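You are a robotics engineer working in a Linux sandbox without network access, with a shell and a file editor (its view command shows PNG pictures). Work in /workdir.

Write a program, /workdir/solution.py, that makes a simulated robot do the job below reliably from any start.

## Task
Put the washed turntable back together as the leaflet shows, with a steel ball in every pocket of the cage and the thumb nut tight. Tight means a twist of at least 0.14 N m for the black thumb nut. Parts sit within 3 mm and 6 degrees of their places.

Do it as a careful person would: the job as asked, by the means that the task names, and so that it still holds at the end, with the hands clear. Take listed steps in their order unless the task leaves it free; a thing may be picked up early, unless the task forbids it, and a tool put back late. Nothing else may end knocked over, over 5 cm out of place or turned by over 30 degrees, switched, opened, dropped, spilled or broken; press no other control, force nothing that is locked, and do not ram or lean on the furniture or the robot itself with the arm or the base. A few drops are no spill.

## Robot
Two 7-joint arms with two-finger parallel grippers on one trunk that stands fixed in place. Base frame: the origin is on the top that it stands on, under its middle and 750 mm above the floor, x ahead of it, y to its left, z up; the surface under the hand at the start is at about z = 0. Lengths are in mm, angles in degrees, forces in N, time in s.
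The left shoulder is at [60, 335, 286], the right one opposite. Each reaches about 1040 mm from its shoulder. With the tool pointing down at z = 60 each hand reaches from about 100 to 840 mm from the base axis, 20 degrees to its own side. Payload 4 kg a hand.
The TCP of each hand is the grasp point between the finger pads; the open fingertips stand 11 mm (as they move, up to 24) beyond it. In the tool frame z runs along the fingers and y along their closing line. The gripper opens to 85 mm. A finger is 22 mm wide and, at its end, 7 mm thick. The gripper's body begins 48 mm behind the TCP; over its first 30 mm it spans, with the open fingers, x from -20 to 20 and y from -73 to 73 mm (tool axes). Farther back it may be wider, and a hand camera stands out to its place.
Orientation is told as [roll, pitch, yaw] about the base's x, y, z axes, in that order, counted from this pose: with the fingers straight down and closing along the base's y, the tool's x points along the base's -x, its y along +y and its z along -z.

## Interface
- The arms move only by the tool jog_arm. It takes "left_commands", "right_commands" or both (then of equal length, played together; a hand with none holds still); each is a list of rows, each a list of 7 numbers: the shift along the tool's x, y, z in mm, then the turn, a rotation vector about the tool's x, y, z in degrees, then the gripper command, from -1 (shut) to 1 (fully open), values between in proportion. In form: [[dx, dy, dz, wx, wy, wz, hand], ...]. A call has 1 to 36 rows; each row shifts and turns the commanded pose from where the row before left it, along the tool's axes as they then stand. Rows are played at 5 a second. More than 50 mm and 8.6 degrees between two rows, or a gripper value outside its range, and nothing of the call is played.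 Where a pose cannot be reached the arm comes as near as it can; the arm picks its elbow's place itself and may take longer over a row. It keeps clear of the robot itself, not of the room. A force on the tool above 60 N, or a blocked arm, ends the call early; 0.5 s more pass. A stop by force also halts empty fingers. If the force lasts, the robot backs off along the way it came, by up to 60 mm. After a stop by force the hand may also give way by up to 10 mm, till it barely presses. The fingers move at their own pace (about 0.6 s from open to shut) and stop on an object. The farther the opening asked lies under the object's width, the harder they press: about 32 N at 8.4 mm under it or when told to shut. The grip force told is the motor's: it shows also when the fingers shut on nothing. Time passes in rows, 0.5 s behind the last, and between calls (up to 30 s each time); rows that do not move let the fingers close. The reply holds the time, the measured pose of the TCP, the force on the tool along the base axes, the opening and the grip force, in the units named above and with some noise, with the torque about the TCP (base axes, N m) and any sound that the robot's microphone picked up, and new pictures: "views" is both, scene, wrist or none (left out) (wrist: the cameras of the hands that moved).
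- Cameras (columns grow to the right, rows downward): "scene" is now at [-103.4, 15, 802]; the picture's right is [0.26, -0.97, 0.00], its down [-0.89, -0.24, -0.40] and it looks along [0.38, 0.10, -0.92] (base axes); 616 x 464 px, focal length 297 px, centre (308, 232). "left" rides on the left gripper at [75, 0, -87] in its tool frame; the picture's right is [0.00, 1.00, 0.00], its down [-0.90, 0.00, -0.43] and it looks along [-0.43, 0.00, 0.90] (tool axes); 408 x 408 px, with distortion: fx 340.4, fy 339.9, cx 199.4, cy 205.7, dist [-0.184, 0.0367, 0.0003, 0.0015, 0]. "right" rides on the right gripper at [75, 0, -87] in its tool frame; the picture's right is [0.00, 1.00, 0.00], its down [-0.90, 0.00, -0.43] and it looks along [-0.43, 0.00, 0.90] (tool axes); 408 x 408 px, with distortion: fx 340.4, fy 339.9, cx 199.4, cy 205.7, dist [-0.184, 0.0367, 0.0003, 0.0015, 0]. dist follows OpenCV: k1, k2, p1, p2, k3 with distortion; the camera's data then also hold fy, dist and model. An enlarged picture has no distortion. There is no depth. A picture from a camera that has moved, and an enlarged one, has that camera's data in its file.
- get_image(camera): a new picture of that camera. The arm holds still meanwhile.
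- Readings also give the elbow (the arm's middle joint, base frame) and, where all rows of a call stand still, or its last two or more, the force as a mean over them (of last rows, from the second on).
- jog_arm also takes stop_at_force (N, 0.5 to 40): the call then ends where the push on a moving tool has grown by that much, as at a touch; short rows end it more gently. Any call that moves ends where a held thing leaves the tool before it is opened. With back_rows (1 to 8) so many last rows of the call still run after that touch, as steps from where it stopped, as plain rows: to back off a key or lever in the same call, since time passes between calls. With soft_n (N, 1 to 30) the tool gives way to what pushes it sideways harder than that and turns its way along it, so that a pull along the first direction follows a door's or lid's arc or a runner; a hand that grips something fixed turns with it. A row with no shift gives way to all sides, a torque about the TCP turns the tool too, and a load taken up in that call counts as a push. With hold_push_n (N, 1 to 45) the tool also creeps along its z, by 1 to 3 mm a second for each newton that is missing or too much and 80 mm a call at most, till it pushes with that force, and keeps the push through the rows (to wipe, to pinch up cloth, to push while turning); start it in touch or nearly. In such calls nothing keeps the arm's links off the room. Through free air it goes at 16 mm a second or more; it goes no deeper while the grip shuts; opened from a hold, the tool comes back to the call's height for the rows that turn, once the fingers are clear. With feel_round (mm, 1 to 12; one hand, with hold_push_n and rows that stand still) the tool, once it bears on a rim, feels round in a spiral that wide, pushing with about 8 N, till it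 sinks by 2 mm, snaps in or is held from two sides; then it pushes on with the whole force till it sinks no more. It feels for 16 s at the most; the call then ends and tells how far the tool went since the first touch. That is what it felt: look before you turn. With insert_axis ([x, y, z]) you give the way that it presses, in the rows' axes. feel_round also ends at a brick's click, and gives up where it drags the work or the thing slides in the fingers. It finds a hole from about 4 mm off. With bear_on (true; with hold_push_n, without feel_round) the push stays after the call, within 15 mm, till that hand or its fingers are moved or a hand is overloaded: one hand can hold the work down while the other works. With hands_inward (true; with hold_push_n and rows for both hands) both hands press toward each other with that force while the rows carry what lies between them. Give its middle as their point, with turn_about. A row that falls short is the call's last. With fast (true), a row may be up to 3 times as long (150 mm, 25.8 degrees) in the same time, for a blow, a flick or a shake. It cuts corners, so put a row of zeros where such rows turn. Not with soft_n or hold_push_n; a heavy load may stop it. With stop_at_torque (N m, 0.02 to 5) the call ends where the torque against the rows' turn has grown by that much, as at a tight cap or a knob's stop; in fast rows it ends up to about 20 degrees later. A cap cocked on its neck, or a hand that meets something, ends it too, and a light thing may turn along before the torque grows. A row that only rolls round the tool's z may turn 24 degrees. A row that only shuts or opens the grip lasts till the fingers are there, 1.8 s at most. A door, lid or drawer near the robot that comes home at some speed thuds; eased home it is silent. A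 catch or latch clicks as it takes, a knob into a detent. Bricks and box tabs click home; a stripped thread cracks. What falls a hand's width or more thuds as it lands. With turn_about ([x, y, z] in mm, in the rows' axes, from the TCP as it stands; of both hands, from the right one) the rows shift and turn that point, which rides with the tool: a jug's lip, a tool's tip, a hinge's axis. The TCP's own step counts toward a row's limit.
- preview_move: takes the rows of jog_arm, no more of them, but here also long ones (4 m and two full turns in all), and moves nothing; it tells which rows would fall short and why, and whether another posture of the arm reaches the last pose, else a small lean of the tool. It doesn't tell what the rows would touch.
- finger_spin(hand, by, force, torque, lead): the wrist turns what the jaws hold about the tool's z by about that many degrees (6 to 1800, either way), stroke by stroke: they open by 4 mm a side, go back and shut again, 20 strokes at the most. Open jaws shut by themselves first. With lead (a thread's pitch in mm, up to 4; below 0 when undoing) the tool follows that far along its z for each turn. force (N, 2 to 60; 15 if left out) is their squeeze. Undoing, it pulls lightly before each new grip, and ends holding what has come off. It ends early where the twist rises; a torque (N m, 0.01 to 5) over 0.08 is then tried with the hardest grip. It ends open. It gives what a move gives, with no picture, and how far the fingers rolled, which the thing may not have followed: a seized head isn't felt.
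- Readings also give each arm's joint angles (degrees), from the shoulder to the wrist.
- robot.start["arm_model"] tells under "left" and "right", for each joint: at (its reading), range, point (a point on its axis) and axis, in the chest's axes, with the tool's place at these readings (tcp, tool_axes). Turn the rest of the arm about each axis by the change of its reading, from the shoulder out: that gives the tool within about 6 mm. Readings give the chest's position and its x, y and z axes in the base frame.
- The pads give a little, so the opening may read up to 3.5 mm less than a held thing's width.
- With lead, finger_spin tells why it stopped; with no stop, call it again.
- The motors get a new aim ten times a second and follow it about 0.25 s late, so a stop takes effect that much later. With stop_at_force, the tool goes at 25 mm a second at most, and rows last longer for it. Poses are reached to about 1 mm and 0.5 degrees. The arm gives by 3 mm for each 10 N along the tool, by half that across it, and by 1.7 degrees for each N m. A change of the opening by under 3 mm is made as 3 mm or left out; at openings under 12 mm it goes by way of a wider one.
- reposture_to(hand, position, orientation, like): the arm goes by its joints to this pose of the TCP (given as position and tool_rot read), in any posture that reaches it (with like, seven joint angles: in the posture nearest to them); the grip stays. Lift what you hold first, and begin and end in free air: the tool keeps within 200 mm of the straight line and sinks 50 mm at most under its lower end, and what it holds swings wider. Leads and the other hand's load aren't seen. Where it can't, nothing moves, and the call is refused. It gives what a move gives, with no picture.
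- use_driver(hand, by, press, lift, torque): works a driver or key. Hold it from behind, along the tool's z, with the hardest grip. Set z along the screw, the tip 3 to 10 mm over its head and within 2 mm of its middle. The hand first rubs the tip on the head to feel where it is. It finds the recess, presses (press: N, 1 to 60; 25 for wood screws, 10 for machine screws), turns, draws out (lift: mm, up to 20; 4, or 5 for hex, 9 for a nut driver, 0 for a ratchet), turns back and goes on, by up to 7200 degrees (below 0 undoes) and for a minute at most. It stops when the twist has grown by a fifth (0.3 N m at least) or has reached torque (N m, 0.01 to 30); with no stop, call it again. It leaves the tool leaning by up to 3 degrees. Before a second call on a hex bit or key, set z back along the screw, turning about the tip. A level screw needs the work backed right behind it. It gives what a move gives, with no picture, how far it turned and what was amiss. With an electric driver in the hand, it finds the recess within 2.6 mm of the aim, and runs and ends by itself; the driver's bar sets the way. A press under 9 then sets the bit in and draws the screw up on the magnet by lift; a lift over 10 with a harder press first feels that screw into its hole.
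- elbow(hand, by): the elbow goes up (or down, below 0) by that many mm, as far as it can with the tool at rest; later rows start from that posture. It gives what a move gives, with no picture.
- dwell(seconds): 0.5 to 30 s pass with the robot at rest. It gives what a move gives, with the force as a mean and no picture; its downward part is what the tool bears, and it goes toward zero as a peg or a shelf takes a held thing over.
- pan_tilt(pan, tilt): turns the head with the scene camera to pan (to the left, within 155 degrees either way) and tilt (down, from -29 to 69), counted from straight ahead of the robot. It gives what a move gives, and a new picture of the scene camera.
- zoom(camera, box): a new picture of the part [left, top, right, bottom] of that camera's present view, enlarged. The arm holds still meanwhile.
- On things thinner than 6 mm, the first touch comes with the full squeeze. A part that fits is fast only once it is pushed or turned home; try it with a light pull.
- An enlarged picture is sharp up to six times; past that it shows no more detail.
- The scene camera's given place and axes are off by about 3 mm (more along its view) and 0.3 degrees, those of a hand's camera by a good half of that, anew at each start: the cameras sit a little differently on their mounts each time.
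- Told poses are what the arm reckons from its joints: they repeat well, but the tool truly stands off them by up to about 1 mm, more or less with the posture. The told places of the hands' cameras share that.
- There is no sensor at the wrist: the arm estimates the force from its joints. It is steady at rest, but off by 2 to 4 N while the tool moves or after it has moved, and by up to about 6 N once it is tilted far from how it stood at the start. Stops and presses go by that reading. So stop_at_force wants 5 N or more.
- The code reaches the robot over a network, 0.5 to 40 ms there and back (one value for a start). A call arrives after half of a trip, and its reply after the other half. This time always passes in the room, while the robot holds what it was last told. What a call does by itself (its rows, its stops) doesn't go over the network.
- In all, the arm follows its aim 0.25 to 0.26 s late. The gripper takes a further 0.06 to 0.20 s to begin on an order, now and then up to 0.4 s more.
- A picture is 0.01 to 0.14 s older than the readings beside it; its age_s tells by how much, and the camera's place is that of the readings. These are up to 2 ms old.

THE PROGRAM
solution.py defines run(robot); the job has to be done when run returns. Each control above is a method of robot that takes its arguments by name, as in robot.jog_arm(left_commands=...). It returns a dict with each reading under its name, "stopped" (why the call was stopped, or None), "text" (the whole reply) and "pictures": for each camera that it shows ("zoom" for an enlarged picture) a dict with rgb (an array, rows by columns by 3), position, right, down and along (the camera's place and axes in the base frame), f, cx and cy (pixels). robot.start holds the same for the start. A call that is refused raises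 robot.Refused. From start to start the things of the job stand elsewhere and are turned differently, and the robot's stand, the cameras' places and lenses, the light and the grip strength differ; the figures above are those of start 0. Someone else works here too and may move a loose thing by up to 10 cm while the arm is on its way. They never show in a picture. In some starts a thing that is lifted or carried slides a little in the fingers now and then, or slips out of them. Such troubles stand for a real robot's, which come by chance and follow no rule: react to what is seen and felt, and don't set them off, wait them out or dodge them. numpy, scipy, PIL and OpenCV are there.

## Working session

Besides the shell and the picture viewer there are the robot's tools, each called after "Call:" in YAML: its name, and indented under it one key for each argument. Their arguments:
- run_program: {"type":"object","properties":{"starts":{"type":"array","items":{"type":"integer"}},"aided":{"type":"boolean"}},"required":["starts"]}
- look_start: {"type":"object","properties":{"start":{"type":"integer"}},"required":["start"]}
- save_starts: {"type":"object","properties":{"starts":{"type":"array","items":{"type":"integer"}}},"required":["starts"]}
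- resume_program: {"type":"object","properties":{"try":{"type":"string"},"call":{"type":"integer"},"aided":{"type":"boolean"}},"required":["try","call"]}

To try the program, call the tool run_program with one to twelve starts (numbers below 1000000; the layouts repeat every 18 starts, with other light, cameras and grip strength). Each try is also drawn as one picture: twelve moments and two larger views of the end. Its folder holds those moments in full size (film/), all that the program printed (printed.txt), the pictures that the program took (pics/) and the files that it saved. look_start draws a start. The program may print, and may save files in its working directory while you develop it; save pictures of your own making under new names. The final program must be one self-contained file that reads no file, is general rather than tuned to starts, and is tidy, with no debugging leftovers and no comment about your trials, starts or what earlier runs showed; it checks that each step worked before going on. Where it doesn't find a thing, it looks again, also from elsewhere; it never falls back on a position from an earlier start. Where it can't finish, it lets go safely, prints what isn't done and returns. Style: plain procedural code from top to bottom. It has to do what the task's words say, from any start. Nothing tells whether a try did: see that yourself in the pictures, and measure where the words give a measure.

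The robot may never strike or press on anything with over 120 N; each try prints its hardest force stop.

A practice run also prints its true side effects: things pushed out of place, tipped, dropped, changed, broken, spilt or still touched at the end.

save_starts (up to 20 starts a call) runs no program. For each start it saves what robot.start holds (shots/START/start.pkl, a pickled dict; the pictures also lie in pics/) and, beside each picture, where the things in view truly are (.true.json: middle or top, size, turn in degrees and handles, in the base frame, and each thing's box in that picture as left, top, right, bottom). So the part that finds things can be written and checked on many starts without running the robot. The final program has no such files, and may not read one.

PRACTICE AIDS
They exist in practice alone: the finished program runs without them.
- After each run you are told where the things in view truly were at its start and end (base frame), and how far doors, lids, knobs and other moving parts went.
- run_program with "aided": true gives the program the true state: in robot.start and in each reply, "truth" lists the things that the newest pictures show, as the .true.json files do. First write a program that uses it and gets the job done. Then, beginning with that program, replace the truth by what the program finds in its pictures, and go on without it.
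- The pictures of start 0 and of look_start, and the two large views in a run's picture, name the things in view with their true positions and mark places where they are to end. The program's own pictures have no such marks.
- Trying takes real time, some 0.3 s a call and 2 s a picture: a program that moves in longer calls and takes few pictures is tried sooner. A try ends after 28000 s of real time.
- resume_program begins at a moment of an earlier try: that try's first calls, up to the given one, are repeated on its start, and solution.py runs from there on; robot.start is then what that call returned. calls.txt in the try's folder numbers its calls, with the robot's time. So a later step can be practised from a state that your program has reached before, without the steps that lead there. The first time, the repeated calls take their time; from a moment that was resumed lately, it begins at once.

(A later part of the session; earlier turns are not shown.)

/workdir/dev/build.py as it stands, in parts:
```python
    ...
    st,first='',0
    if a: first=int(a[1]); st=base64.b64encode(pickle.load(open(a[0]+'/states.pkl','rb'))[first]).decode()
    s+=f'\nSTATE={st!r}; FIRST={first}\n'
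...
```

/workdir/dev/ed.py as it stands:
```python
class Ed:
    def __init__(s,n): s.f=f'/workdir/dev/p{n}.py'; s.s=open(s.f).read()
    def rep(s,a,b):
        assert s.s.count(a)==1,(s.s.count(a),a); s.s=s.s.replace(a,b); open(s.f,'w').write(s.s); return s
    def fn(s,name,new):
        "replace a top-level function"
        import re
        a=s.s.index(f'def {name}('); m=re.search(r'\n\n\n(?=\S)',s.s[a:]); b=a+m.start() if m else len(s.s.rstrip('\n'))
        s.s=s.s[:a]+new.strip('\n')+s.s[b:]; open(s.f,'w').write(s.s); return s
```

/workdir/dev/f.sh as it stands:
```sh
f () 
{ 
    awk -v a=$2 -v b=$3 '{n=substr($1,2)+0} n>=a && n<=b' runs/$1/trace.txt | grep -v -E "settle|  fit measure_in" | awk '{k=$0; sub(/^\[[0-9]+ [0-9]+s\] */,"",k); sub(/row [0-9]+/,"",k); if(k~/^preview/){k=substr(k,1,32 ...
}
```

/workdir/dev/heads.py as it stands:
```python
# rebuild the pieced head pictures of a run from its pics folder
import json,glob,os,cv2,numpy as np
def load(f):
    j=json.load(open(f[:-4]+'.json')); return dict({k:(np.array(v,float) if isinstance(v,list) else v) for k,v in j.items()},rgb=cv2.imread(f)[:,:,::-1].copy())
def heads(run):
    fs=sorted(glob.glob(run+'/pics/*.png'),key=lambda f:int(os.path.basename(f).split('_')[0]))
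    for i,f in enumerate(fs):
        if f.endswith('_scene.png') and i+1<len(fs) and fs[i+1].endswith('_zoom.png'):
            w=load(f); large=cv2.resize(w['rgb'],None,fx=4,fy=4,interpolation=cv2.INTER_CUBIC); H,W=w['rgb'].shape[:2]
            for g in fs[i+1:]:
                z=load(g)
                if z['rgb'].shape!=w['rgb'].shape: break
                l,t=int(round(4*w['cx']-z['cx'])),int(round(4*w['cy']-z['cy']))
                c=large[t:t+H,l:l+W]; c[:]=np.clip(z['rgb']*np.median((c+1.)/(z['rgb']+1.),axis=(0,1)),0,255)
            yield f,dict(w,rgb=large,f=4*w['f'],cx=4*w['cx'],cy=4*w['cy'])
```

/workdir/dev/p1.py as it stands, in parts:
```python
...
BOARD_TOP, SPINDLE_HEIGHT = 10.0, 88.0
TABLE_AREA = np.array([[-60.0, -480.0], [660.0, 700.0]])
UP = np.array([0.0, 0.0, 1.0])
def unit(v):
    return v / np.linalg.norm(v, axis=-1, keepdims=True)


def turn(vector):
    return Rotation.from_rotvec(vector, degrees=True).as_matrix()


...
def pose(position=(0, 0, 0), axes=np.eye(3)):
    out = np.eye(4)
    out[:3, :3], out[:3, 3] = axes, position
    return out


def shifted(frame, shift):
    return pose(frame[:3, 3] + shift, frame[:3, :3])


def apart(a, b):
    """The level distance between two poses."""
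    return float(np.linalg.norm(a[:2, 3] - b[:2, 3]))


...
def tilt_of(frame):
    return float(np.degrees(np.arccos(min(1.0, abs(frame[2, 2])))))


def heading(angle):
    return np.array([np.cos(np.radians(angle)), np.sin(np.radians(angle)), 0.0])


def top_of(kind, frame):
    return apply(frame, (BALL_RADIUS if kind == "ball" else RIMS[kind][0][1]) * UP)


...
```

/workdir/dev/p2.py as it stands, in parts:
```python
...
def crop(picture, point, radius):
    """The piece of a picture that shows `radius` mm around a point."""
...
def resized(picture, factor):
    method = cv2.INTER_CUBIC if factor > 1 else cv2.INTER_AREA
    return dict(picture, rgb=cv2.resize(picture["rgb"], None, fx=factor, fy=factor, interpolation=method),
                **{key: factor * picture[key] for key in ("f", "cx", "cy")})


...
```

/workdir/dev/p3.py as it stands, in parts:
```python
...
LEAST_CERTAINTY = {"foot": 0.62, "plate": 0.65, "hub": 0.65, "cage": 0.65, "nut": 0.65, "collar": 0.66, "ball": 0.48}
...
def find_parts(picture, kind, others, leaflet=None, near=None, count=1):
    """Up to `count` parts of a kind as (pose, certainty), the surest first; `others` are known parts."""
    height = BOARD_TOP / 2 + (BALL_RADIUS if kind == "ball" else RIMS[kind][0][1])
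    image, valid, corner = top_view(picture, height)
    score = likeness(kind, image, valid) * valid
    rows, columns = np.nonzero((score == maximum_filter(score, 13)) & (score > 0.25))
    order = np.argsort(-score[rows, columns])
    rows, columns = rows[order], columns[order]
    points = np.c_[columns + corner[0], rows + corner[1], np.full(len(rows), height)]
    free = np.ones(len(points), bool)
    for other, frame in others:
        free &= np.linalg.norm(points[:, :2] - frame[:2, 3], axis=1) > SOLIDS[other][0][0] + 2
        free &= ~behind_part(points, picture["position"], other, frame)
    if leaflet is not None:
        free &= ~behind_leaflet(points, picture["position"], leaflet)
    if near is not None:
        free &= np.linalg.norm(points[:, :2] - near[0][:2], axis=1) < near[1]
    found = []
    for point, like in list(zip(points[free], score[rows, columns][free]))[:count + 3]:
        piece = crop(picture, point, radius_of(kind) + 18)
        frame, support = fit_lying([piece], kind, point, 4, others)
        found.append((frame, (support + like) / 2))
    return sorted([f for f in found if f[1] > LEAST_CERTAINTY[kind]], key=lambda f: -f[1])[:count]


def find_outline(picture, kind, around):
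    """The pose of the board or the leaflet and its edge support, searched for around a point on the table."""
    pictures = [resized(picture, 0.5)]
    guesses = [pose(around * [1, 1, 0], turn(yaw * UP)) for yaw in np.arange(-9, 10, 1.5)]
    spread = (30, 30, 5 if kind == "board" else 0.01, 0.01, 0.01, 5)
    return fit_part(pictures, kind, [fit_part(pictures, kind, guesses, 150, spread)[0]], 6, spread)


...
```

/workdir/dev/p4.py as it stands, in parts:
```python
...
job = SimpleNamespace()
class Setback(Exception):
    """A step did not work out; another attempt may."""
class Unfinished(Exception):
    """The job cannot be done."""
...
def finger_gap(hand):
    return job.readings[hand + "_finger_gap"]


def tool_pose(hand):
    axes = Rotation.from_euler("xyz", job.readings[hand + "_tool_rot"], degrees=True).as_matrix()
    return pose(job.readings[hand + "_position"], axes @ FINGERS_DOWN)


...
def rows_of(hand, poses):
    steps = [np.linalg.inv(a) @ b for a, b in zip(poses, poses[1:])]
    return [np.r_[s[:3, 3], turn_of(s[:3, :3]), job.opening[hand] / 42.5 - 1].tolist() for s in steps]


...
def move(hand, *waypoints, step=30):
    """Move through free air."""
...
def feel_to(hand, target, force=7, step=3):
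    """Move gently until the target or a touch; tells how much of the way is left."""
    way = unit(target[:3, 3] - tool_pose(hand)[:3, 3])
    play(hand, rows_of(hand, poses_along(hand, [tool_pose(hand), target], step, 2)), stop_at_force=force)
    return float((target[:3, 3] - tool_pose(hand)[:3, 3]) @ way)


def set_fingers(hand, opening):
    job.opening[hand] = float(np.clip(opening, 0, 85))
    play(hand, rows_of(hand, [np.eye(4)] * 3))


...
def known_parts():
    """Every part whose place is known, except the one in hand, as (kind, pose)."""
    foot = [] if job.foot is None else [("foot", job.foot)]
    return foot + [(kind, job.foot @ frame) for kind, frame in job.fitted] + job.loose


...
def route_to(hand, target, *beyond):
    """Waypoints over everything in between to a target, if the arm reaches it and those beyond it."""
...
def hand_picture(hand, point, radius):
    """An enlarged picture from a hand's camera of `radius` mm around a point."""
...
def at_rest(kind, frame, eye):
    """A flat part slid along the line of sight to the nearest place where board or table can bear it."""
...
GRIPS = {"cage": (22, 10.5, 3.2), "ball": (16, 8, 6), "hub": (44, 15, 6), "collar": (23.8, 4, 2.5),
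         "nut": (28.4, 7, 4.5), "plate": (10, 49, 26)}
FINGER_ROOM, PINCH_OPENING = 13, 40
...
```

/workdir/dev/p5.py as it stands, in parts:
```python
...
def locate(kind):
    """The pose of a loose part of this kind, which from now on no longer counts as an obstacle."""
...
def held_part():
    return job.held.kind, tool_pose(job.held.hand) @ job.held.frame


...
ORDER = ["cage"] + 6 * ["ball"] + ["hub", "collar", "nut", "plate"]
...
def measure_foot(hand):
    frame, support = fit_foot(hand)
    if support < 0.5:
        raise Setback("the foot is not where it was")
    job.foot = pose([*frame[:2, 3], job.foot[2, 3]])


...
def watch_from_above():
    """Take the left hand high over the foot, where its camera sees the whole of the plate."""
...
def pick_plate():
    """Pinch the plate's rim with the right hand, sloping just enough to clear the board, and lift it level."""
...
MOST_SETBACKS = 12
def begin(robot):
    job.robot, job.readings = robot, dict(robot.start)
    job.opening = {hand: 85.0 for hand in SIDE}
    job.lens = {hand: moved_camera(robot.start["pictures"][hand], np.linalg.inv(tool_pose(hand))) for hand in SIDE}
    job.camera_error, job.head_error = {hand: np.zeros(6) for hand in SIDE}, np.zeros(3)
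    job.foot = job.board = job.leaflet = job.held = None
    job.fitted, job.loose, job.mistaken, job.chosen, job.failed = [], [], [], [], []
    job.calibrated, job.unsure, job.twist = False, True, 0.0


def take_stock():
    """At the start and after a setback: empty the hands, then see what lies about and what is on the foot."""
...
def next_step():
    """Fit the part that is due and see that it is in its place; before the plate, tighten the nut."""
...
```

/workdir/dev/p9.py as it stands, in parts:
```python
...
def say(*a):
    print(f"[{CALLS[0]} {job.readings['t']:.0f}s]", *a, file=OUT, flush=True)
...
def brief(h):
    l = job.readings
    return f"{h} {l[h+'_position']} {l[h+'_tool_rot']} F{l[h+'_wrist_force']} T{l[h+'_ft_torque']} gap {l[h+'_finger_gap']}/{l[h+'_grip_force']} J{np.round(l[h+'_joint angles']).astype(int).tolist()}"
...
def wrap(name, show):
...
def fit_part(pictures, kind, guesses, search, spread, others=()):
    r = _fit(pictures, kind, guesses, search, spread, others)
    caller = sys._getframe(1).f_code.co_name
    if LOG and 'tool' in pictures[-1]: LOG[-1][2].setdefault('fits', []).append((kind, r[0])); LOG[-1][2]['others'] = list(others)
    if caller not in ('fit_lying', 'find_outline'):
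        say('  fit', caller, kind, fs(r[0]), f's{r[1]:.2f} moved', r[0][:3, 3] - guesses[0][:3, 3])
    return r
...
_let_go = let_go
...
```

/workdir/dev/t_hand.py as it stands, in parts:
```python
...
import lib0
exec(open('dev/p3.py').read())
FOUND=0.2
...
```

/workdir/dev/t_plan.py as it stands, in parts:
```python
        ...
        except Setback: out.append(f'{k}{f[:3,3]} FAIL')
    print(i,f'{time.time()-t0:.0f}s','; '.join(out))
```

View /workdir/tmp/m.png

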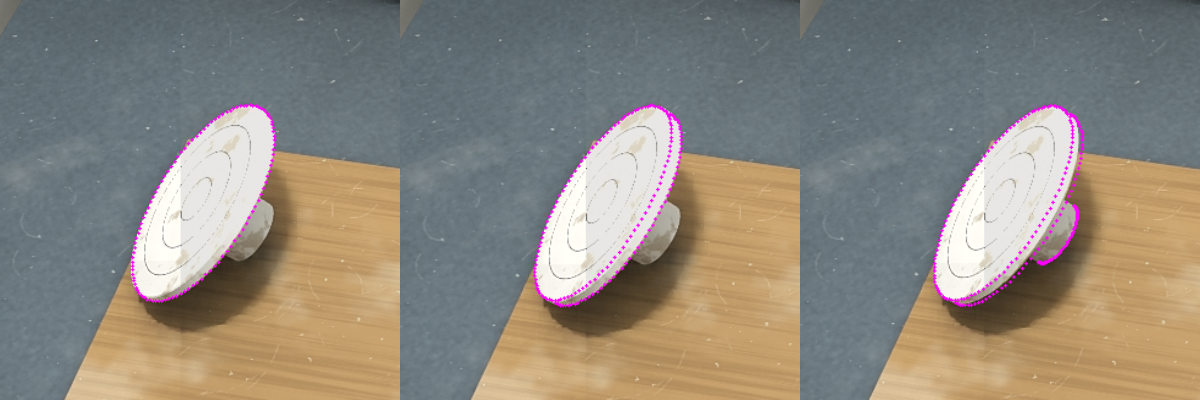

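```bash
cd /workdir && python3 - <<'E'
import sys; sys.path.insert(0,'dev')
from ed import Ed
Ed(3).rep('''def find_outline(''','''def find_tipped_plate(picture, others):
    """Like find_parts, for a plate that has tipped or leans on something: its rim is sought from coarse to fine."""
    small, spread, found = resized(picture, 1 / 6), (30, 30, 15, 10, 10, 0.01), []
    for x, y in product(*(np.arange(low + 120, high, 240) for low, high in TABLE_AREA.T)):
        guesses = [pose([x, y, BOARD_TOP + tilt / 2], turn(tilt * heading(azimuth)))
                   for tilt, azimuth in product((12, 24, 35), range(0, 360, 15))]
        frame = fit_part([small], "plate", guesses, 125, spread, others)[0]
        piece = crop(picture, top_of("plate", frame), 130)
        frame = fit_part([resized(piece, 0.5)], "plate", [frame], 8, spread, others)[0]
        frame, support = fit_part([piece], "plate", [frame], 3, spread, others)
        if support > LEAST_CERTAINTY["plate"] and -20 < frame[2, 3] < 120 and tilt_of(frame) < 50:
            found.append((frame, support))
    return sorted(found, key=lambda f: -f[1])[:1]


def find_outline(''')
E
cat > dev/t_tip2.py <<'E'
import sys,glob; sys.path.insert(0,'dev')
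from t_tip import *
import t_tip
src=open('dev/p3.py').read(); src=src[src.index('def find_tipped_plate'):src.index('def find_outline')].replace('[:1]','').replace('LEAST_CERTAINTY["plate"]','0.3')
exec(src,t_tip.__dict__)
for run in sys.argv[1:]:
    st=pickle.load(open(run+'/states.pkl','rb')); j=pickle.loads(st[max(st)])
    f,p=list(heads(run))[-1]; p=dict(p,position=p['position']+j['head_error']); t0=time.time()
    r=t_tip.find_tipped_plate(p,[('foot',j['foot'])])
    print(run[5:],f'{time.time()-t0:.0f}s',' '.join(f'{f[:3,3].round().astype(int).tolist()}t{tilt_of(f):.0f}:{s:.2f}' for f,s in r[:5]))
E
ls -d runs/022_start* runs/021_start[2-5] | xargs -P3 -n4 python3 dev/t_tip2.py
```

```text
022_start10 16s [385, 454, 13]t2:0.99 [385, 454, 13]t2:0.99 [583, 431, 34]t42:0.75 [581, 552, 33]t41:0.71 [606, -240, 30]t33:0.67
022_start11 15s [364, 455, 15]t2:0.99 [363, 455, 15]t2:0.99 [628, 606, 30]t41:0.70 [629, -277, 33]t42:0.70 [643, -189, 39]t33:0.68
022_start12 12s [380, 492, 15]t1:0.99 [381, 492, 14]t2:0.99 [622, 476, 35]t40:0.76 [656, -191, 27]t31:0.73 [656, 480, 33]t34:0.60
022_start13 10s [373, 427, 12]t2:0.99 [641, -191, 40]t32:0.75 [657, -275, 28]t41:0.73 [659, 495, 23]t35:0.57 [314, 141, 4]t17:0.55
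021_start2 16s [365, 405, 12]t2:0.99 [665, -281, 29]t41:0.81 [640, 526, 27]t40:0.69 [658, -190, 27]t33:0.64 [363, 140, 10]t12:0.61
021_start3 16s [448, 468, 14]t2:0.99 [448, 468, 14]t2:0.99 [651, -193, 32]t32:0.67 [633, -292, 26]t39:0.65 [345, 121, -3]t10:0.54
021_start4 11s [366, 455, 12]t2:0.99 [654, -190, 33]t31:0.72 [667, -288, 28]t41:0.71 [619, 584, 27]t38:0.67 [331, 120, 2]t13:0.60
021_start5 14s [451, 492, 13]t1:0.99 [450, 492, 13]t1:0.99 [450, 492, 13]t1:0.99 [633, -252, 29]t41:0.69 [659, -288, 28]t42:0.69
022_start14 14s [349, 515, 15]t2:0.99 [646, -186, 36]t32:0.69 [664, -275, 27]t40:0.68 [655, 545, 27]t37:0.62 [659, 474, 24]t36:0.56
022_start16 15s [354, 471, 15]t2:0.99 [354, 471, 15]t2:0.99 [645, -188, 33]t31:0.63 [656, -256, 31]t35:0.54 [145, -436, 42]t46:0.51
022_start17 13s [271, 370, 11]t2:0.99 [666, -281, 29]t41:0.74 [662, -189, 25]t32:0.68 [647, 486, 31]t34:0.58 [354, 191, 0]t14:0.53
022_start9 9s [409, 436, 32]t36:0.98 [409, 435, 33]t36:0.98 [648, -192, 33]t32:0.77 [661, -276, 28]t41:0.75 [334, 120, 2]t12:0.56
```

```bash
cd /workdir && python3 - <<'E'
import sys; sys.path.insert(0,'dev')
from ed import Ed
Ed(3).rep('''        if support > LEAST_CERTAINTY["plate"] and -20 < frame[2, 3] < 120 and tilt_of(frame) < 50:
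''','''        edge_on = frame[:3, 2] @ unit(picture["position"] - frame[:3, 3]) < 0.2
        if support > 0.7 and not edge_on and -20 < frame[2, 3] < 120 and tilt_of(frame) < 50:
''')
Ed(4).rep('''            found = [at_rest(kind, frame, picture["position"]) for frame, _ in found]
''','''            if kind == "plate" and not found:
                found = find_tipped_plate(picture, known_parts())
            found = [at_rest(kind, frame, picture["position"]) for frame, _ in found]
''')
e=Ed(5)
e.fn('check_grip','''
def still_held():
    return -4.5 < finger_gap(job.held.hand) - GRIPS[job.held.kind][0] < 2.5


def check_grip():
    if not still_held():
        raise Setback(f"the {job.held.kind} is not in the fingers")
''')
e.rep('''    check_grip()
    hand, place = job.held.hand, job.held.taken_at
    route = route_to(hand, shifted(place, (45 if job.held.kind == "plate" else 20) * UP), place)
    if route:
        move(hand, *route)
    feel_to(hand, place if route else shifted(tool_pose(hand), -held_part()[1][2, 3] * UP))
    if route and job.held.kind == "plate":  # it lands on its socket's far edge, and sinks level as the grip opens
        set_fingers(hand, PINCH_OPENING)
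        feel_to(hand, place)
    let_go()
''','''    hand, place = job.held.hand, job.held.taken_at
    if still_held():
        route = route_to(hand, shifted(place, (45 if job.held.kind == "plate" else 20) * UP), place)
        if route:
            move(hand, *route)
        feel_to(hand, place if route else shifted(tool_pose(hand), -held_part()[1][2, 3] * UP))
        if route and job.held.kind == "plate":  # it lands on its socket's edge and sinks level as the grip opens
            set_fingers(hand, PINCH_OPENING)
            feel_to(hand, place)
    let_go()
''')
e.rep('''        let_go()
        raise Setback("the plate is not in the fingers")
''','''        raise Setback("the plate is not in the fingers")
''')
e.rep('''    frame, options = locate("plate"), []
''','''    frame, options = locate("plate"), []
    if apart(frame, job.foot) > 170:  # the camera that will guide the plate sees the foot while nothing hides it
        watch_from_above()
        measure_foot("left")
''')
e.rep('''        watch_from_above()
        measure_foot("left")
        hand = pick_plate()
''','''        hand = pick_plate()
''')
e.rep("MOST_SETBACKS = 12","MOST_SETBACKS = 8  # for any one part")
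e.fn('assemble','''
def assemble():
    setbacks = [0] * len(ORDER)
    while len(job.fitted) < len(ORDER):
        count = len(job.fitted)
        try:
            if job.unsure:
                take_stock()
            else:
                next_step()
        except (Setback, job.robot.Refused) as reason:
            print("Setback:", reason)
            job.failed, job.chosen, job.unsure = job.failed + job.chosen, [], True
            setbacks[count] += 1
            if setbacks[count] >= MOST_SETBACKS:
                raise Unfinished("too many attempts have failed") from reason
''')
e=Ed(9)
e.rep('''_let_go = let_go
def let_go():
    if sys._getframe(1).f_code.co_name == 'check_grip':
        say('LOST', job.held.kind, brief(job.held.hand)); hand_picture(job.held.hand, held_part()[1][:3, 3], 90)
    _let_go()
''','''_held = still_held
def still_held():
    r = _held()
    if not r and sys._getframe(1).f_code.co_name == 'put_back':
        say('LOST', job.held.kind, brief(job.held.hand)); hand_picture(job.held.hand, held_part()[1][:3, 3], 200)
    return r
''')
e.rep("            if n == 'finger_spin': say('   after spin', brief(k['hand']))\n","")
e.rep("wrap('over_nut',","wrap('spin_nut', lambda r, h, **k: brief(h)); wrap('over_nut',")
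E
cat > dev/x_drop.py <<'E'

# fault injection: let go of some parts at a random point of their way
import random
DROP = dict(plan=None, way=0.0, held=None)
_play = play
def play(hand, rows, **options):
    if DROP['plan'] is None:
        rnd = random.Random(int(job.robot.start['pictures']['scene']['rgb'].sum()) + SEED if not STATE else SEED)
        DROP['plan'] = {k: rnd.uniform(0.1, 1.0) for k in PLAN(rnd)}; say('PLAN', DROP['plan'])
    h = job.held
    key = h and h.hand == hand and (h.kind if h.kind != 'ball' else f'ball{len(job.fitted)}')
    if key in DROP['plan'] and not options:
        if DROP['held'] is not h:
            DROP.update(held=h, way=0.0, whole=apart(tool_pose(hand) @ h.frame, job.foot) + 60)
        for i, row in enumerate(rows):
            DROP['way'] += np.linalg.norm(row[:3])
            if DROP['way'] > DROP['plan'][key] * DROP['whole']:
                del DROP['plan'][key]
                wide = (GRIPS[h.kind][0] + (30 if h.kind == 'plate' else 6)) / 42.5 - 1
                tail = (rows[i:] + 3 * [[0] * 7])[:2]
                _play(hand, rows[:i] + [r[:6] + [wide] for r in tail])
                if h.kind == 'plate': _play(hand, [[0, 0, -35, 0, 0, 0, wide]] * 2)
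                say('DROPPED', key, 'at', held_part()[1][:3, 3], 'from foot', round(apart(held_part()[1], job.foot)))
                print('DROPPED', key)
                _play(hand, rows_of(hand, [np.eye(4)] * 3))
                return 'injected loss'
    return _play(hand, rows, **options)
SEED = 0
PLAN = lambda r: [r.choice(['cage', 'hub']), r.choice(['collar', 'nut']), 'ball%d' % r.randint(1, 6), 'plate']
E
python3 dev/build.py dev dev/x_drop.py
```

```text
built 1447 lines; long: []
```

Call:
run_program:
  starts: [18,20,21,22,27,29,33,35]

```text
start 18: the program ran to its end; ended at 348 s after 375 calls; force stops 0; side effects: none; picture: runs/023_start18/film.png
truly, at the start (base frame, mm): turntable foot middle [356.0, 44.0, 54.0], turned -90.0 degrees; yellow ball cage middle [415.0, 243.0, 17.0], turned -109.0 degrees; steel ball middle [466.0, 47.0, 18.0], turned -172.0 degrees; steel ball middle [489.0, -235.0, 18.0], turned 29.0 degrees; turntable hub middle [440.0, -138.0, 22.0], turned -71.0 degrees; brass collar middle [52.0, -116.0, 4.0], turned -177.0 degrees; white turntable plate middle [426.0, 429.0, 37.0], turned -95.0 degrees; black thumb nut middle [325.0, -283.0, 17.0], turned -138.0 degrees; turntable leaflet middle [620.0, 30.0, 133.0], turned -90.0 degrees; turntable ware board middle [356.0, 44.0, 6.0], turned -90.0 degrees
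truly, at the end (base frame, mm): turntable foot middle [356.0, 44.0, 54.0], turned -90.0 degrees; yellow ball cage middle [355.0, 44.0, 43.0], turned -114.0 degrees; steel ball middle [324.0, 41.0, 44.0], turned -135.0 degrees; steel ball middle [461.0, -158.0, 24.0], turned 35.0 degrees; turntable hub middle [440.0, -138.0, 22.0], turned -71.0 degrees; brass collar middle [52.0, -116.0, 4.0], turned -177.0 degrees; white turntable plate middle [426.0, 429.0, 37.0], turned -95.0 degrees; black thumb nut middle [325.0, -283.0, 17.0], turned -138.0 degrees
DROPPED ball1
Setback: the right arm was stopped: injected loss
Stopped, as no ball can be found. Not done: fit the ball, fit the hub, fit the collar, fit the nut, tighten the nut, fit the plate.

start 20: the program ran to its end; ended at 74 s after 100 calls; force stops 0; side effects: none; picture: runs/023_start20/film.png
truly, at the start (base frame, mm): turntable foot middle [393.0, 167.0, 54.0], turned 167.0 degrees; yellow ball cage middle [168.0, 230.0, 14.0], turned -177.0 degrees; steel ball middle [357.0, -207.0, 18.0], turned 132.0 degrees; steel ball middle [503.0, -149.0, 18.0], turned -39.0 degrees; steel ball middle [245.0, 147.0, 18.0], turned 127.0 degrees; steel ball middle [472.0, -186.0, 18.0], turned -114.0 degrees; turntable hub middle [412.0, -32.0, 22.0], turned -80.0 degrees; brass collar middle [255.0, -128.0, 14.0], turned 45.0 degrees; white turntable plate middle [368.0, 408.0, 37.0], turned 21.0 degrees; black thumb nut middle [158.0, -37.0, 7.0], turned -79.0 degrees; turntable ware board middle [356.0, 144.0, 6.0], turned -90.0 degrees; turntable leaflet middle [620.0, 130.0, 133.0], turned -90.0 degrees
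truly, at the end (base frame, mm): turntable foot middle [393.0, 167.0, 54.0], turned 167.0 degrees; yellow ball cage middle [168.0, 230.0, 14.0], turned -177.0 degrees; steel ball middle [357.0, -207.0, 18.0], turned 132.0 degrees; steel ball middle [503.0, -149.0, 18.0], turned -39.0 degrees; steel ball middle [205.0, -4.0, 18.0], turned 175.0 degrees; steel ball middle [472.0, -186.0, 18.0], turned -114.0 degrees; turntable hub middle [412.0, -32.0, 22.0], turned -80.0 degrees; brass collar middle [255.0, -128.0, 14.0], turned 45.0 degrees; white turntable plate middle [368.0, 408.0, 37.0], turned 21.0 degrees; black thumb nut middle [158.0, -37.0, 7.0], turned -79.0 degrees
Setback: the left hand finds no way to its aim
Setback: the left hand finds no way to its aim
Setback: the left hand finds no way to its aim
Setback: the left hand finds no way to its aim
Setback: the left hand finds no way to its aim
Setback: the left hand finds no way to its aim
Setback: the left hand finds no way to its aim
Setback: the left hand finds no way to its aim
Stopped, as too many attempts have failed. Not done: fit the cage, fit the ball, fit the ball, fit the ball, fit the ball, fit the ball, fit the ball, fit the hub, fit the collar, fit the nut, tighten the nut, fit the plate.

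start 21: the program ran to its end; ended at 503 s after 532 calls; force stops 0; side effects: none; picture: runs/023_start21/film.png
truly, at the start (base frame, mm): turntable foot middle [356.0, 144.0, 54.0], turned -90.0 degrees; yellow ball cage middle [192.0, 345.0, 17.0], turned -85.0 degrees; steel ball middle [469.0, 272.0, 18.0], turned 41.0 degrees; steel ball middle [426.0, 310.0, 18.0], turned 28.0 degrees; steel ball middle [422.0, -171.0, 18.0], turned -145.0 degrees; turntable hub middle [315.0, -23.0, 24.0], turned 120.0 degrees; brass collar middle [283.0, -132.0, 14.0], turned -123.0 degrees; white turntable plate middle [464.0, 498.0, 37.0], turned -67.0 degrees; black thumb nut middle [257.0, -193.0, 17.0], turned -30.0 degrees; turntable leaflet middle [620.0, 130.0, 133.0], turned -90.0 degrees; turntable ware board middle [356.0, 144.0, 6.0], turned -90.0 degrees
truly, at the end (base frame, mm): turntable foot middle [356.0, 144.0, 54.0], turned -90.0 degrees; yellow ball cage middle [356.0, 145.0, 43.0], turned 98.0 degrees; steel ball middle [360.0, 114.0, 44.0], turned 95.0 degrees; steel ball middle [341.0, 158.0, 50.0], turned -46.0 degrees; turntable hub middle [315.0, -23.0, 24.0], turned 120.0 degrees; white turntable plate middle [464.0, 498.0, 37.0], turned -67.0 degrees; black thumb nut middle [257.0, -193.0, 17.0], turned -30.0 degrees
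Setback: the ball is not in its place
Setback: the ball does not go down into the pocket
Setback: the ball is not in its place
Setback: the ball does not go down into the pocket
Setback: the ball does not go down into the pocket
Stopped, as no ball can be found. Not done: fit the ball, fit the hub, fit the collar, fit the nut, tighten the nut, fit the plate.

start 22: the program ran to its end; ended at 355 s after 313 calls; force stops 0; side effects: none; picture: runs/023_start22/film.png
truly, at the start (base frame, mm): turntable foot middle [356.0, 144.0, 54.0], turned -90.0 degrees; yellow ball cage middle [179.0, 287.0, 15.0], turned -68.0 degrees; steel ball middle [378.0, 295.0, 18.0], turned -155.0 degrees; steel ball middle [333.0, -156.0, 18.0], turned -38.0 degrees; steel ball middle [502.0, -161.0, 18.0], turned 68.0 degrees; steel ball middle [326.0, -57.0, 18.0], turned -70.0 degrees; turntable hub middle [442.0, -50.0, 22.0], turned 9.0 degrees; brass collar middle [200.0, -13.0, 14.0], turned -40.0 degrees; white turntable plate middle [370.0, 458.0, 37.0], turned -53.0 degrees; black thumb nut middle [190.0, -148.0, 14.0], turned -94.0 degrees; turntable leaflet middle [620.0, 130.0, 133.0], turned -90.0 degrees; turntable ware board middle [356.0, 144.0, 6.0], turned -90.0 degrees
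truly, at the end (base frame, mm): turntable foot middle [356.0, 144.0, 54.0], turned -90.0 degrees; yellow ball cage middle [277.0, 211.0, 27.0], turned 14.0 degrees; steel ball middle [378.0, 295.0, 18.0], turned -155.0 degrees; steel ball middle [333.0, -156.0, 18.0], turned -39.0 degrees; steel ball middle [502.0, -161.0, 18.0], turned 68.0 degrees; turntable hub middle [442.0, -50.0, 22.0], turned 9.0 degrees; brass collar middle [200.0, -13.0, 14.0], turned -40.0 degrees; white turntable plate middle [370.0, 458.0, 37.0], turned -53.0 degrees; black thumb nut middle [190.0, -148.0, 14.0], turned -94.0 degrees
DROPPED cage
Setback: the right arm was stopped: injected loss
Setback: the fingers met something on their way to the cage
Setback: the fingers met something on their way to the cage
Setback: the fingers met something on their way to the cage
Setback: the fingers met something on their way to the cage
Setback: the fingers met something on their way to the cage
Setback: the fingers met something on their way to the cage
Setback: the fingers met something on their way to the cage
Stopped, as too many attempts have failed. Not done: fit the cage, fit the ball, fit the ball, fit the ball, fit the ball, fit the ball, fit the ball, fit the hub, fit the collar, fit the nut, tighten the nut, fit the plate.

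start 27: the program ran to its end; ended at 348 s after 373 calls; force stops 0; side effects: tt ball3 on the floor; picture: runs/023_start27/film.png
truly, at the start (base frame, mm): turntable foot middle [356.0, 144.0, 54.0], turned -90.0 degrees; yellow ball cage middle [214.0, 365.0, 17.0], turned 101.0 degrees; steel ball middle [478.0, 225.0, 18.0], turned 9.0 degrees; steel ball middle [328.0, -152.0, 18.0], turned 169.0 degrees; steel ball middle [274.0, 22.0, 18.0], turned -165.0 degrees; turntable hub middle [374.0, -13.0, 22.0], turned -169.0 degrees; brass collar middle [448.0, -187.0, 14.0], turned -132.0 degrees; white turntable plate middle [416.0, 419.0, 37.0], turned -90.0 degrees; black thumb nut middle [189.0, 51.0, 14.0], turned 119.0 degrees; turntable leaflet middle [625.0, 115.0, 133.0], turned -91.0 degrees; turntable ware board middle [356.0, 144.0, 6.0], turned -90.0 degrees
truly, at the end (base frame, mm): turntable foot middle [356.0, 144.0, 54.0], turned -90.0 degrees; yellow ball cage middle [355.0, 145.0, 43.0], turned 107.0 degrees; steel ball middle [334.0, 121.0, 44.0], turned 11.0 degrees; steel ball middle [324.0, 152.0, 44.0], turned -134.0 degrees; turntable hub middle [374.0, -13.0, 22.0], turned -169.0 degrees; brass collar middle [448.0, -187.0, 14.0], turned -132.0 degrees; white turntable plate middle [416.0, 419.0, 37.0], turned -90.0 degrees; black thumb nut middle [188.0, 51.0, 14.0], turned 119.0 degrees
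DROPPED ball3
Setback: the left arm was stopped: injected loss
Stopped, as no ball can be found. Not done: fit the ball, fit the hub, fit the collar, fit the nut, tighten the nut, fit the plate.

start 29: the program ran to its end; ended at 73 s after 100 calls; force stops 0; side effects: none; picture: runs/023_start29/film.png
truly, at the start (base frame, mm): turntable foot middle [356.0, 144.0, 54.0], turned -90.0 degrees; yellow ball cage middle [440.0, 324.0, 17.0], turned 171.0 degrees; steel ball middle [405.0, -70.0, 18.0], turned 32.0 degrees; turntable hub middle [421.0, -16.0, 22.0], turned -90.0 degrees; brass collar middle [344.0, -201.0, 14.0], turned -139.0 degrees; white turntable plate middle [354.0, 505.0, 37.0], turned 82.0 degrees; black thumb nut middle [210.0, 93.0, 17.0], turned 42.0 degrees; turntable leaflet middle [627.0, 123.0, 133.0], turned -90.0 degrees; turntable ware board middle [356.0, 144.0, 6.0], turned -90.0 degrees
truly, at the end (base frame, mm): turntable foot middle [356.0, 144.0, 54.0], turned -90.0 degrees; yellow ball cage middle [440.0, 324.0, 17.0], turned 171.0 degrees; steel ball middle [201.0, -186.0, 18.0], turned 150.0 degrees; turntable hub middle [421.0, -16.0, 22.0], turned -90.0 degrees; brass collar middle [344.0, -201.0, 14.0], turned -139.0 degrees; white turntable plate middle [354.0, 505.0, 37.0], turned 82.0 degrees; black thumb nut middle [210.0, 93.0, 17.0], turned 42.0 degrees
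Setback: the left hand finds no way to its aim
Setback: the left hand finds no way to its aim
Setback: the left hand finds no way to its aim
Setback: the left hand finds no way to its aim
Setback: the left hand finds no way to its aim
Setback: the left hand finds no way to its aim
Setback: the left hand finds no way to its aim
Setback: the left hand finds no way to its aim
Stopped, as too many attempts have failed. Not done: fit the cage, fit the ball, fit the ball, fit the ball, fit the ball, fit the ball, fit the ball, fit the hub, fit the collar, fit the nut, tighten the nut, fit the plate.

start 33: the program ran to its end; ended at 256 s after 236 calls; force stops 0; side effects: none; picture: runs/023_start33/film.png
truly, at the start (base frame, mm): turntable foot middle [346.0, 49.0, 54.0], turned -90.0 degrees; yellow ball cage middle [198.0, 289.0, 17.0], turned 54.0 degrees; steel ball middle [435.0, -288.0, 18.0], turned -70.0 degrees; steel ball middle [187.0, -68.0, 18.0], turned -12.0 degrees; steel ball middle [505.0, -192.0, 18.0], turned -114.0 degrees; turntable hub middle [411.0, -111.0, 22.0], turned -90.0 degrees; brass collar middle [324.0, -170.0, 14.0], turned 177.0 degrees; white turntable plate middle [391.0, 405.0, 37.0], turned 88.0 degrees; black thumb nut middle [452.0, -238.0, 17.0], turned -95.0 degrees; turntable ware board middle [346.0, 49.0, 6.0], turned -90.0 degrees; turntable leaflet middle [620.0, 30.0, 133.0], turned -90.0 degrees
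truly, at the end (base frame, mm): turntable foot middle [346.0, 49.0, 54.0], turned -90.0 degrees; yellow ball cage middle [198.0, 289.0, 17.0], turned 54.0 degrees; steel ball middle [435.0, -288.0, 18.0], turned -70.0 degrees; steel ball middle [187.0, -68.0, 18.0], turned -12.0 degrees; steel ball middle [505.0, -192.0, 18.0], turned -114.0 degrees; steel ball middle [357.0, -287.0, 18.0], turned -170.0 degrees; turntable hub middle [411.0, -111.0, 22.0], turned -90.0 degrees; brass collar middle [324.0, -170.0, 14.0], turned 177.0 degrees; white turntable plate middle [391.0, 405.0, 37.0], turned 88.0 degrees; black thumb nut middle [452.0, -238.0, 17.0], turned -95.0 degrees
Setback: the right hand finds no way to its aim
Setback: the right hand finds no way to its aim
Setback: the right hand finds no way to its aim
Setback: the right hand finds no way to its aim
Setback: the right hand finds no way to its aim
Setback: the right hand finds no way to its aim
Setback: the right hand finds no way to its aim
Setback: the right hand finds no way to its aim
Stopped, as too many attempts have failed. Not done: fit the cage, fit the ball, fit the ball, fit the ball, fit the ball, fit the ball, fit the ball, fit the hub, fit the collar, fit the nut, tighten the nut, fit the plate.

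start 35: the program ran to its end; ended at 518 s after 541 calls; force stops 0; side effects: none; picture: runs/023_start35/film.png
truly, at the start (base frame, mm): turntable foot middle [389.0, 194.0, 54.0], turned -24.0 degrees; yellow ball cage middle [202.0, 300.0, 17.0], turned -66.0 degrees; steel ball middle [409.0, -106.0, 18.0], turned 36.0 degrees; steel ball middle [271.0, -121.0, 18.0], turned -77.0 degrees; steel ball middle [511.0, -131.0, 18.0], turned -29.0 degrees; turntable hub middle [366.0, 19.0, 22.0], turned 160.0 degrees; brass collar middle [313.0, -207.0, 14.0], turned -141.0 degrees; white turntable plate middle [334.0, 508.0, 37.0], turned 21.0 degrees; black thumb nut middle [232.0, -127.0, 17.0], turned 83.0 degrees; turntable leaflet middle [620.0, 130.0, 133.0], turned -90.0 degrees; turntable ware board middle [356.0, 144.0, 6.0], turned -90.0 degrees
truly, at the end (base frame, mm): turntable foot middle [389.0, 194.0, 54.0], turned -24.0 degrees; yellow ball cage middle [389.0, 195.0, 43.0], turned -19.0 degrees; turntable hub middle [389.0, 194.0, 64.0], turned 165.0 degrees; white turntable plate middle [334.0, 508.0, 37.0], turned 22.0 degrees; black thumb nut middle [360.0, 107.0, 25.0], turned -42.0 degrees
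DROPPED cage
Setback: the right arm was stopped: injected loss
DROPPED ball4
Setback: the right arm was stopped: injected loss
DROPPED nut
Setback: the right arm was stopped: injected loss
Stopped, as no nut can be found. Not done: fit the nut, tighten the nut, fit the plate.
```

```bash
cd /workdir; . dev/f.sh; f 023_start20 0 30 200; echo; f 023_start29 0 30 200; echo; f 023_start33 0 60 200; head -20 runs/023_start20/calls.txt | cut -c1-150
```

```text
[1 0s] PLAN {'cage': 0.808777970790761, 'collar': 0.6858165374937374, 'ball2': 0.6142108983747022, 'plate': 0.9425026481895405}
[14 8s] survey foot [385.  170.1  10. ] plate[359.9 411.4  10. ] t0.0 hub[403.9 -28.8  10. ] t0.0 cage[159.9 231.8  10. ] t0.0 nut[148.5 -37.1   2.9] t9.1 collar[ 247.4 -125.    10. ] t0.0 ball[ 464.2
[15 8s]    preview row 7: joint 6, 7 at its end (1 is at the shoulder); short by 4.0 mm and 2.
   (+1 like it)
[16 8s] calibrate SETBACK the left hand finds no way to its aim
[16 8s] calibrate_cameras SETBACK the left hand finds no way to its aim
[26 18s] survey foot [385.  170.1  10. ] plate[359.9 411.4  10. ] t0.0 hub[403.9 -28.8  10. ] t0.0 cage[160.  231.8  10. ] t0.0 nut[148.7 -37.2   2.8] t9.0 collar[ 247.4 -125.    10. ] t0.0 ball[ 464.
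[27 18s]    preview row 7: joint 6, 7 at its end (1 is at the shoulder); short by 4.0 mm and 2.
   (+1 like it)
[28 18s] calibrate SETBACK the left hand finds no way to its aim
[28 18s] calibrate_cameras SETBACK the left hand finds no way to its aim

[1 0s] PLAN {'hub': 0.6451490741968183, 'nut': 0.7274901321760601, 'ball3': 0.6278844824878874, 'plate': 0.3231748616254431}
[14 8s] survey foot [354.2 142.1  10. ] plate[351.4 501.6  10. ] t0.0 hub[419.8 -19.2  10. ] t0.0 cage[438.1 321.   10. ] t0.0 nut[208.1  90.1  10. ] t0.0 collar[ 342.9 -205.    10. ] t0.0 ball[ 199.4
[15 8s]    preview row 8: joint 6, 7 at its end (1 is at the shoulder); short by 23.0 mm and 8
   (+1 like it)
[16 8s] calibrate SETBACK the left hand finds no way to its aim
[16 8s] calibrate_cameras SETBACK the left hand finds no way to its aim
[26 18s] survey foot [354.2 142.1  10. ] plate[351.4 501.6  10. ] t0.0 hub[419.7 -19.2  10. ] t0.0 cage[438. 321.  10.] t0.0 nut[208.1  90.   10. ] t0.0 collar[ 342.9 -205.1   10. ] t0.0 ball[ 199.3 -
[27 18s]    preview row 8: joint 6, 7 at its end (1 is at the shoulder); short by 23.0 mm and 8
   (+1 like it)
[28 18s] calibrate SETBACK the left hand finds no way to its aim
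[28 18s] calibrate_cameras SETBACK the left hand finds no way to its aim

[1 0s] PLAN {'cage': 0.5019463394806082, 'nut': 0.7961491006308785, 'ball4': 0.9797705030230712, 'plate': 0.8226214194301912}
[17 9s] survey foot [344.6  44.1  10. ] plate[388.8 399.5  10. ] t0.0 hub[ 409.5 -116.4   10. ] t0.0 cage[195.9 284.5  10. ] t0.0 nut[ 451.4 -244.    10. ] t0.0 collar[ 322.2 -175.4   10. ] t0.0 ball[
[20 24s]   fit calibrate foot [346.2  50.5  13.1] t0.1 s0.98 moved [1.6 6.4 3.1]
[23 28s]   fit calibrate foot [348.1  49.1  13.3] t0.2 s0.99 moved [3.5 5.  3.3]
[26 31s]   fit calibrate foot [347.1  47.1  13.1] t0.1 s0.99 moved [2.4 3.  3.1]
[29 34s]   fit calibrate foot [344.6  47.8  13.1] t0.2 s0.99 moved [-0.   3.7  3.1]
[29 34s] calibrate left [-0.96, 1.22, 3.3, 0.01, -0.17, -0.09] foot [346.1  48.9  10. ]
[32 39s]    preview row 5: joint 6, 7 at its end (1 is at the shoulder); short by 11.0 mm and 4
   (+1 like it)
[33 39s] calibrate SETBACK the right hand finds no way to its aim
[33 39s] calibrate_cameras SETBACK the right hand finds no way to its aim
[46 40s] survey foot [344.6  44.1  10. ] plate[388.8 399.6  10. ] t0.0 hub[ 409.5 -116.5   10. ] t0.0 cage[195.9 284.5  10. ] t0.0 nut[ 451.4 -244.    10. ] t0.0 collar[ 322.2 -175.4   10. ] t0.0 ball
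[49 53s]   fit calibrate foot [346.1  50.9  12.6] t0.2 s0.98 moved [1.5 6.8 2.6]
[52 56s]   fit calibrate foot [347.7  49.4  12.4] t0.1 s0.99 moved [3.1 5.3 2.4]
[55 59s]   fit calibrate foot [346.5  47.6  12.6] t0.1 s0.99 moved [1.9 3.5 2.6]
[58 62s]   fit calibrate foot [344.2  48.   12.1] t0.2 s0.99 moved [-0.5  3.9  2.1]
[58 62s] calibrate left [-0.83, 0.79, 2.56, -0.13, -0.22, 0.2] foot [345.8  49.1  10. ]
[60 64s]     reposture_to STOP  []
1 0.0 s preview_move
2 3.0 s jog_arm
3 3.0 s preview_move
4 6.5 s jog_arm
5 7.6 s pan_tilt
6 7.6 s zoom
7 7.7 s zoom
8 7.7 s zoom
9 7.8 s zoom
10 7.8 s zoom
11 7.9 s zoom
12 8.0 s zoom
13 8.0 s zoom
14 8.1 s zoom
15 16.7 s preview_move
16 16.8 s preview_move
17 17.8 s pan_tilt
18 17.9 s zoom
19 17.9 s zoom
20 18.0 s zoom
```

Call:
save_starts:
  starts: [20,29,33,2,11,15,21,36,37,38,39,40,41,42,43,44]

```text
shots/20: start.pkl, pics/000_scene.true.json, pics/000_right.true.json, pics/000_left.true.json
shots/29: start.pkl, pics/000_scene.true.json, pics/000_right.true.json, pics/000_left.true.json
shots/33: start.pkl, pics/000_scene.true.json, pics/000_right.true.json, pics/000_left.true.json
shots/2: start.pkl, pics/000_scene.true.json, pics/000_right.true.json, pics/000_left.true.json
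shots/11: start.pkl, pics/000_scene.true.json, pics/000_right.true.json, pics/000_left.true.json
shots/15: start.pkl, pics/000_scene.true.json, pics/000_right.true.json, pics/000_left.true.json
shots/21: start.pkl, pics/000_scene.true.json, pics/000_right.true.json, pics/000_left.true.json
shots/36: start.pkl, pics/000_scene.true.json, pics/000_right.true.json, pics/000_left.true.json
shots/37: start.pkl, pics/000_scene.true.json, pics/000_right.true.json, pics/000_left.true.json
shots/38: start.pkl, pics/000_scene.true.json, pics/000_right.true.json, pics/000_left.true.json
shots/39: start.pkl, pics/000_scene.true.json, pics/000_right.true.json, pics/000_left.true.json
shots/40: start.pkl, pics/000_scene.true.json, pics/000_right.true.json, pics/000_left.true.json
shots/41: start.pkl, pics/000_scene.true.json, pics/000_right.true.json, pics/000_left.true.json
shots/42: start.pkl, pics/000_scene.true.json, pics/000_right.true.json, pics/000_left.true.json
shots/43: start.pkl, pics/000_scene.true.json, pics/000_right.true.json, pics/000_left.true.json
shots/44: start.pkl, pics/000_scene.true.json, pics/000_right.true.json, pics/000_left.true.json
```

```bash
cd /workdir && python3 - <<'E'
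import pickle,numpy as np
for s in [2,20,38,11,29,15,33,21,39,36,37,40,41,42,43,44]:
    d=pickle.load(open(f'shots/{s}/start.pkl','rb'))
    print(s,*[(np.round(d[h+'_position']).astype(int).tolist(),np.round(d[h+'_joint angles']).astype(int).tolist()) for h in('left','right')])
m=d['arm_model']
for h in ('left','right'):
    print(h,{k:v for k,v in m[h].items() if k!='joints'} if isinstance(m[h],dict) else m[h])
    for j in m[h].get('joints',[]): print('  ',j)
E
cat dev/fk.py; grep -h "cal.*J\|feel_to" runs/022_start11/trace.txt | head -3 | cut -c1-220
```

```text
2 ([428, 335, 350], [-56, 35, -95, 89, 35, 94, 142]) ([375, -35, 300], [38, 18, -6, 86, 2, 76, 135])
20 ([466, 419, 270], [26, 22, 55, 95, -19, 73, -148]) ([375, -32, 281], [38, 19, -8, 89, 3, 73, 134])
38 ([504, 498, 313], [12, 29, 56, 78, -24, 85, -138]) ([376, -10, 321], [44, 20, -1, 80, 0, 80, 134])
11 ([470, 274, 314], [-35, 28, -67, 86, 26, 83, 147]) ([443, -124, 276], [3, 23, -36, 89, 14, 73, 139])
29 ([505, 371, 319], [29, 24, 52, 82, -19, 83, -157]) ([456, -63, 287], [22, 25, -18, 79, 8, 77, 140])
15 ([539, 70, 301], [15, 36, -27, 61, 16, 87, 141]) ([413, -354, 307], [115, -40, 77, 101, 39, 90, 138])
33 ([365, 91, 349], [25, 11, -16, 87, 3, 83, 139]) ([502, -447, 259], [18, 28, 50, 88, -22, 74, -144])
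21 ([437, 140, 278], [0, 21, -38, 90, 14, 73, 140]) ([496, -222, 253], [-21, 32, -56, 88, 27, 74, 142])
39 ([500, 213, 272], [-15, 29, -47, 85, 22, 76, 146]) ([483, -249, 277], [-31, 34, -69, 89, 32, 80, 140])
36 ([443, 122, 280], [4, 23, -35, 88, 13, 74, 139]) ([424, -177, 347], [-12, 16, -46, 85, 12, 84, 146])
37 ([416, 351, 276], [58, 22, 83, 105, -22, 74, -149]) ([376, -15, 332], [44, 19, -1, 79, 0, 82, 135])
40 ([414, 199, 347], [-32, 28, -82, 88, 27, 89, 131]) ([498, -217, 268], [-20, 32, -56, 86, 26, 77, 142])
41 ([426, 174, 311], [-5, 16, -36, 90, 10, 77, 147]) ([440, -134, 279], [1, 22, -38, 89, 14, 73, 140])
42 ([361, 106, 353], [19, 10, -21, 88, 4, 83, 140]) ([504, -203, 253], [-15, 32, -49, 86, 24, 74, 143])
43 ([502, 284, 276], [-34, 35, -67, 86, 32, 80, 145]) ([368, -77, 341], [27, 13, -16, 86, 3, 82, 137])
44 ([434, 152, 347], [-8, 20, -47, 82, 14, 85, 141]) ([466, -280, 286], [-41, 39, -84, 91, 38, 85, 135])
left {'at': [-7.57, 19.89, -47.37, 81.61, 14.51, 84.85, 140.57], 'range': [[-175.0, 175.0], [-126.0, 126.0], [-175.0, 175.0], [2.0, 145.0], [-175.0, 175.0], [-117.0, 117.0], [-175.0, 175.0]], 'point': [[60.0, 330.0, -128.3], [59.3, 335.3, 0.0], [129.4, 351.1, 197.9], [196.5, 355.6, 397.3], [353.2, 219.1, 380.0], [434.6, 152.0, 370.4], [434.2, 151.8, 202.9]], 'axis': [[0.0, 0.0, -1.0], [-0.1317, 0.9913, 0.0], [0.3372, 0.0448, 0.9404], [0.5966, 0.7625, -0.2503], [0.7696, -0.632, -0.0908], [0.6346, 0.7729, -0.0008], [-0.0013, 0.0, -1.0]], 'slides': [False, False, False, False, False, False, False], 'tcp': [434.0, 151.8, 60.9], 'tool_axes': [[-1.0, -0.0008, 0.0013], [-0.0008, 1.0, 0.0], [-0.0013, 0.0, -1.0]]}
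right {'at': [-40.72, 38.58, -83.66, 91.25, 38.5, 84.98, 134.85], 'range': [[-175.0, 175.0], [-126.0, 126.0], [-175.0, 175.0], [2.0, 145.0], [-175.0, 175.0], [-117.0, 117.0], [-175.0, 175.0]], 'point': [[60.0, -330.0, -128.3], [56.5, -334.1, 0.0], [151.8, -424.5, 164.5], [247.9, -506.3, 332.9], [391.2, -355.5, 318.9], [465.6, -280.6, 309.8], [465.7, -280.4, 142.4]], 'axis': [[0.0, 0.0, 1.0], [0.6524, 0.7579, 0.0], [-0.4727, 0.4068, -0.7817], [-0.5168, 0.5906, 0.6198], [-0.7033, -0.7057, 0.086], [-0.7083, 0.7059, -0.0005], [-0.0014, -0.0007, 1.0]], 'slides': [False, False, False, False, False, False, False], 'tcp': [465.9, -280.3, 0.3], 'tool_axes': [[-1.0, 0.0008, -0.0014], [0.0008, 1.0, 0.0007], [0.0014, 0.0007, -1.0]]}
import pickle,numpy as np
from scipy.spatial.transform import Rotation as R
np.set_printoptions(precision=0,suppress=True,linewidth=200)
M=pickle.load(open('/workdir/shots/3/start.pkl','rb'))['arm_model']
def fk(hand,q):
    m=M[hand]; P=np.array(m['point']+[m['tcp']],float); A=np.array(m['axis'],float)
    for i in range(7):
        r=R.from_rotvec(A[i]/np.linalg.norm(A[i])*(q[i]-m['at'][i]),degrees=True).as_matrix()
        P[i+1:]=(P[i+1:]-P[i])@r.T+P[i]; A[i+1:]=A[i+1:]@r.T
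    return P+[0,0,286]
if __name__=='__main__':
    for q in ([37,86,-53,80,0,-45,146],[36,89,-55,81,16,-54,140],[86,81,37,84,-12,-63,58],[94,78,34,107,-16,-80,58],[75,68,18,99,2,-60,72],[-8,71,-30,115,97,-62,91],[-18,78,-43,115,104,-48,88],[14,65,0,117,87,-91,93],[0,72,2,114,101,-92,98]):
        P=fk('right',q); print(q,'elbow',P[3],'j5',P[4],'wrist',P[5],'j7',P[6],'tcp',P[7])
[56 70s] feel_to left 0.5 err [0.2 0.1 0.5] left [440.0, 324.1, 41.9] [-0.2, -0.1, 45.3] F[2.4, -0.4, 1.7] T[0.05, 0.47, -0.02] gap 34.8/0.1 J[-15, 37, -21, 118, 26, 29, 108]
[69 86s] feel_to left 1.3 err [ 0.  -0.1  1.3] left [356.5, 144.5, 68.9] [-0.1, 0.5, 39.9] F[3.2, -0.4, 0.4] T[-0.08, 0.52, -0.01] gap 21.6/41.2 J[12, 32, -26, 122, 26, 31, 83]
[90 109s] feel_to left 0.2 err [-0.1 -0.1  0.2] right [210.3, 167.4, 36.5] [-0.3, -0.1, -44.9] F[-0.9, 1.3, -1.0] T[-0.12, -0.02, 0.27] gap 29.5/0.2 J[-82, -56, -130, 89, -48, 58, 101]
```

```bash
cd /workdir && . dev/f.sh; grep -n "SETBACK\|inspect" runs/023_start21/trace.txt | cut -c1-110 | head -30; n=$(grep -m1 SETBACK runs/023_start21/trace.txt | cut -d' ' -f1 | tr -d '['); echo $n
```

```text
35:[73 89s] inspect 1 fitted CHECKPOINT 73 inspect
58:[104 115s] inspect 2 fitted CHECKPOINT 104 inspect
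81:[134 140s] inspect 3 fitted CHECKPOINT 134 inspect
105:[168 174s] inspect 3 fitted CHECKPOINT 168 inspect
110:[185 188s] inspect 3 fitted CHECKPOINT 185 inspect
138:[236 240s] inspect 3 fitted CHECKPOINT 236 inspect
161:[272 275s] inspect 3 fitted CHECKPOINT 272 inspect
166:[289 289s] inspect 3 fitted CHECKPOINT 289 inspect
193:[335 336s] inspect 3 fitted CHECKPOINT 335 inspect
220:[383 385s] inspect 4 fitted CHECKPOINT 383 inspect
243:[418 416s] inspect 5 fitted CHECKPOINT 418 inspect
266:[452 443s] inspect 6 fitted CHECKPOINT 452 inspect
270:[472 457s] choose SETBACK no hand can get there
282:[518 493s] choose SETBACK no hand can get there
472
```

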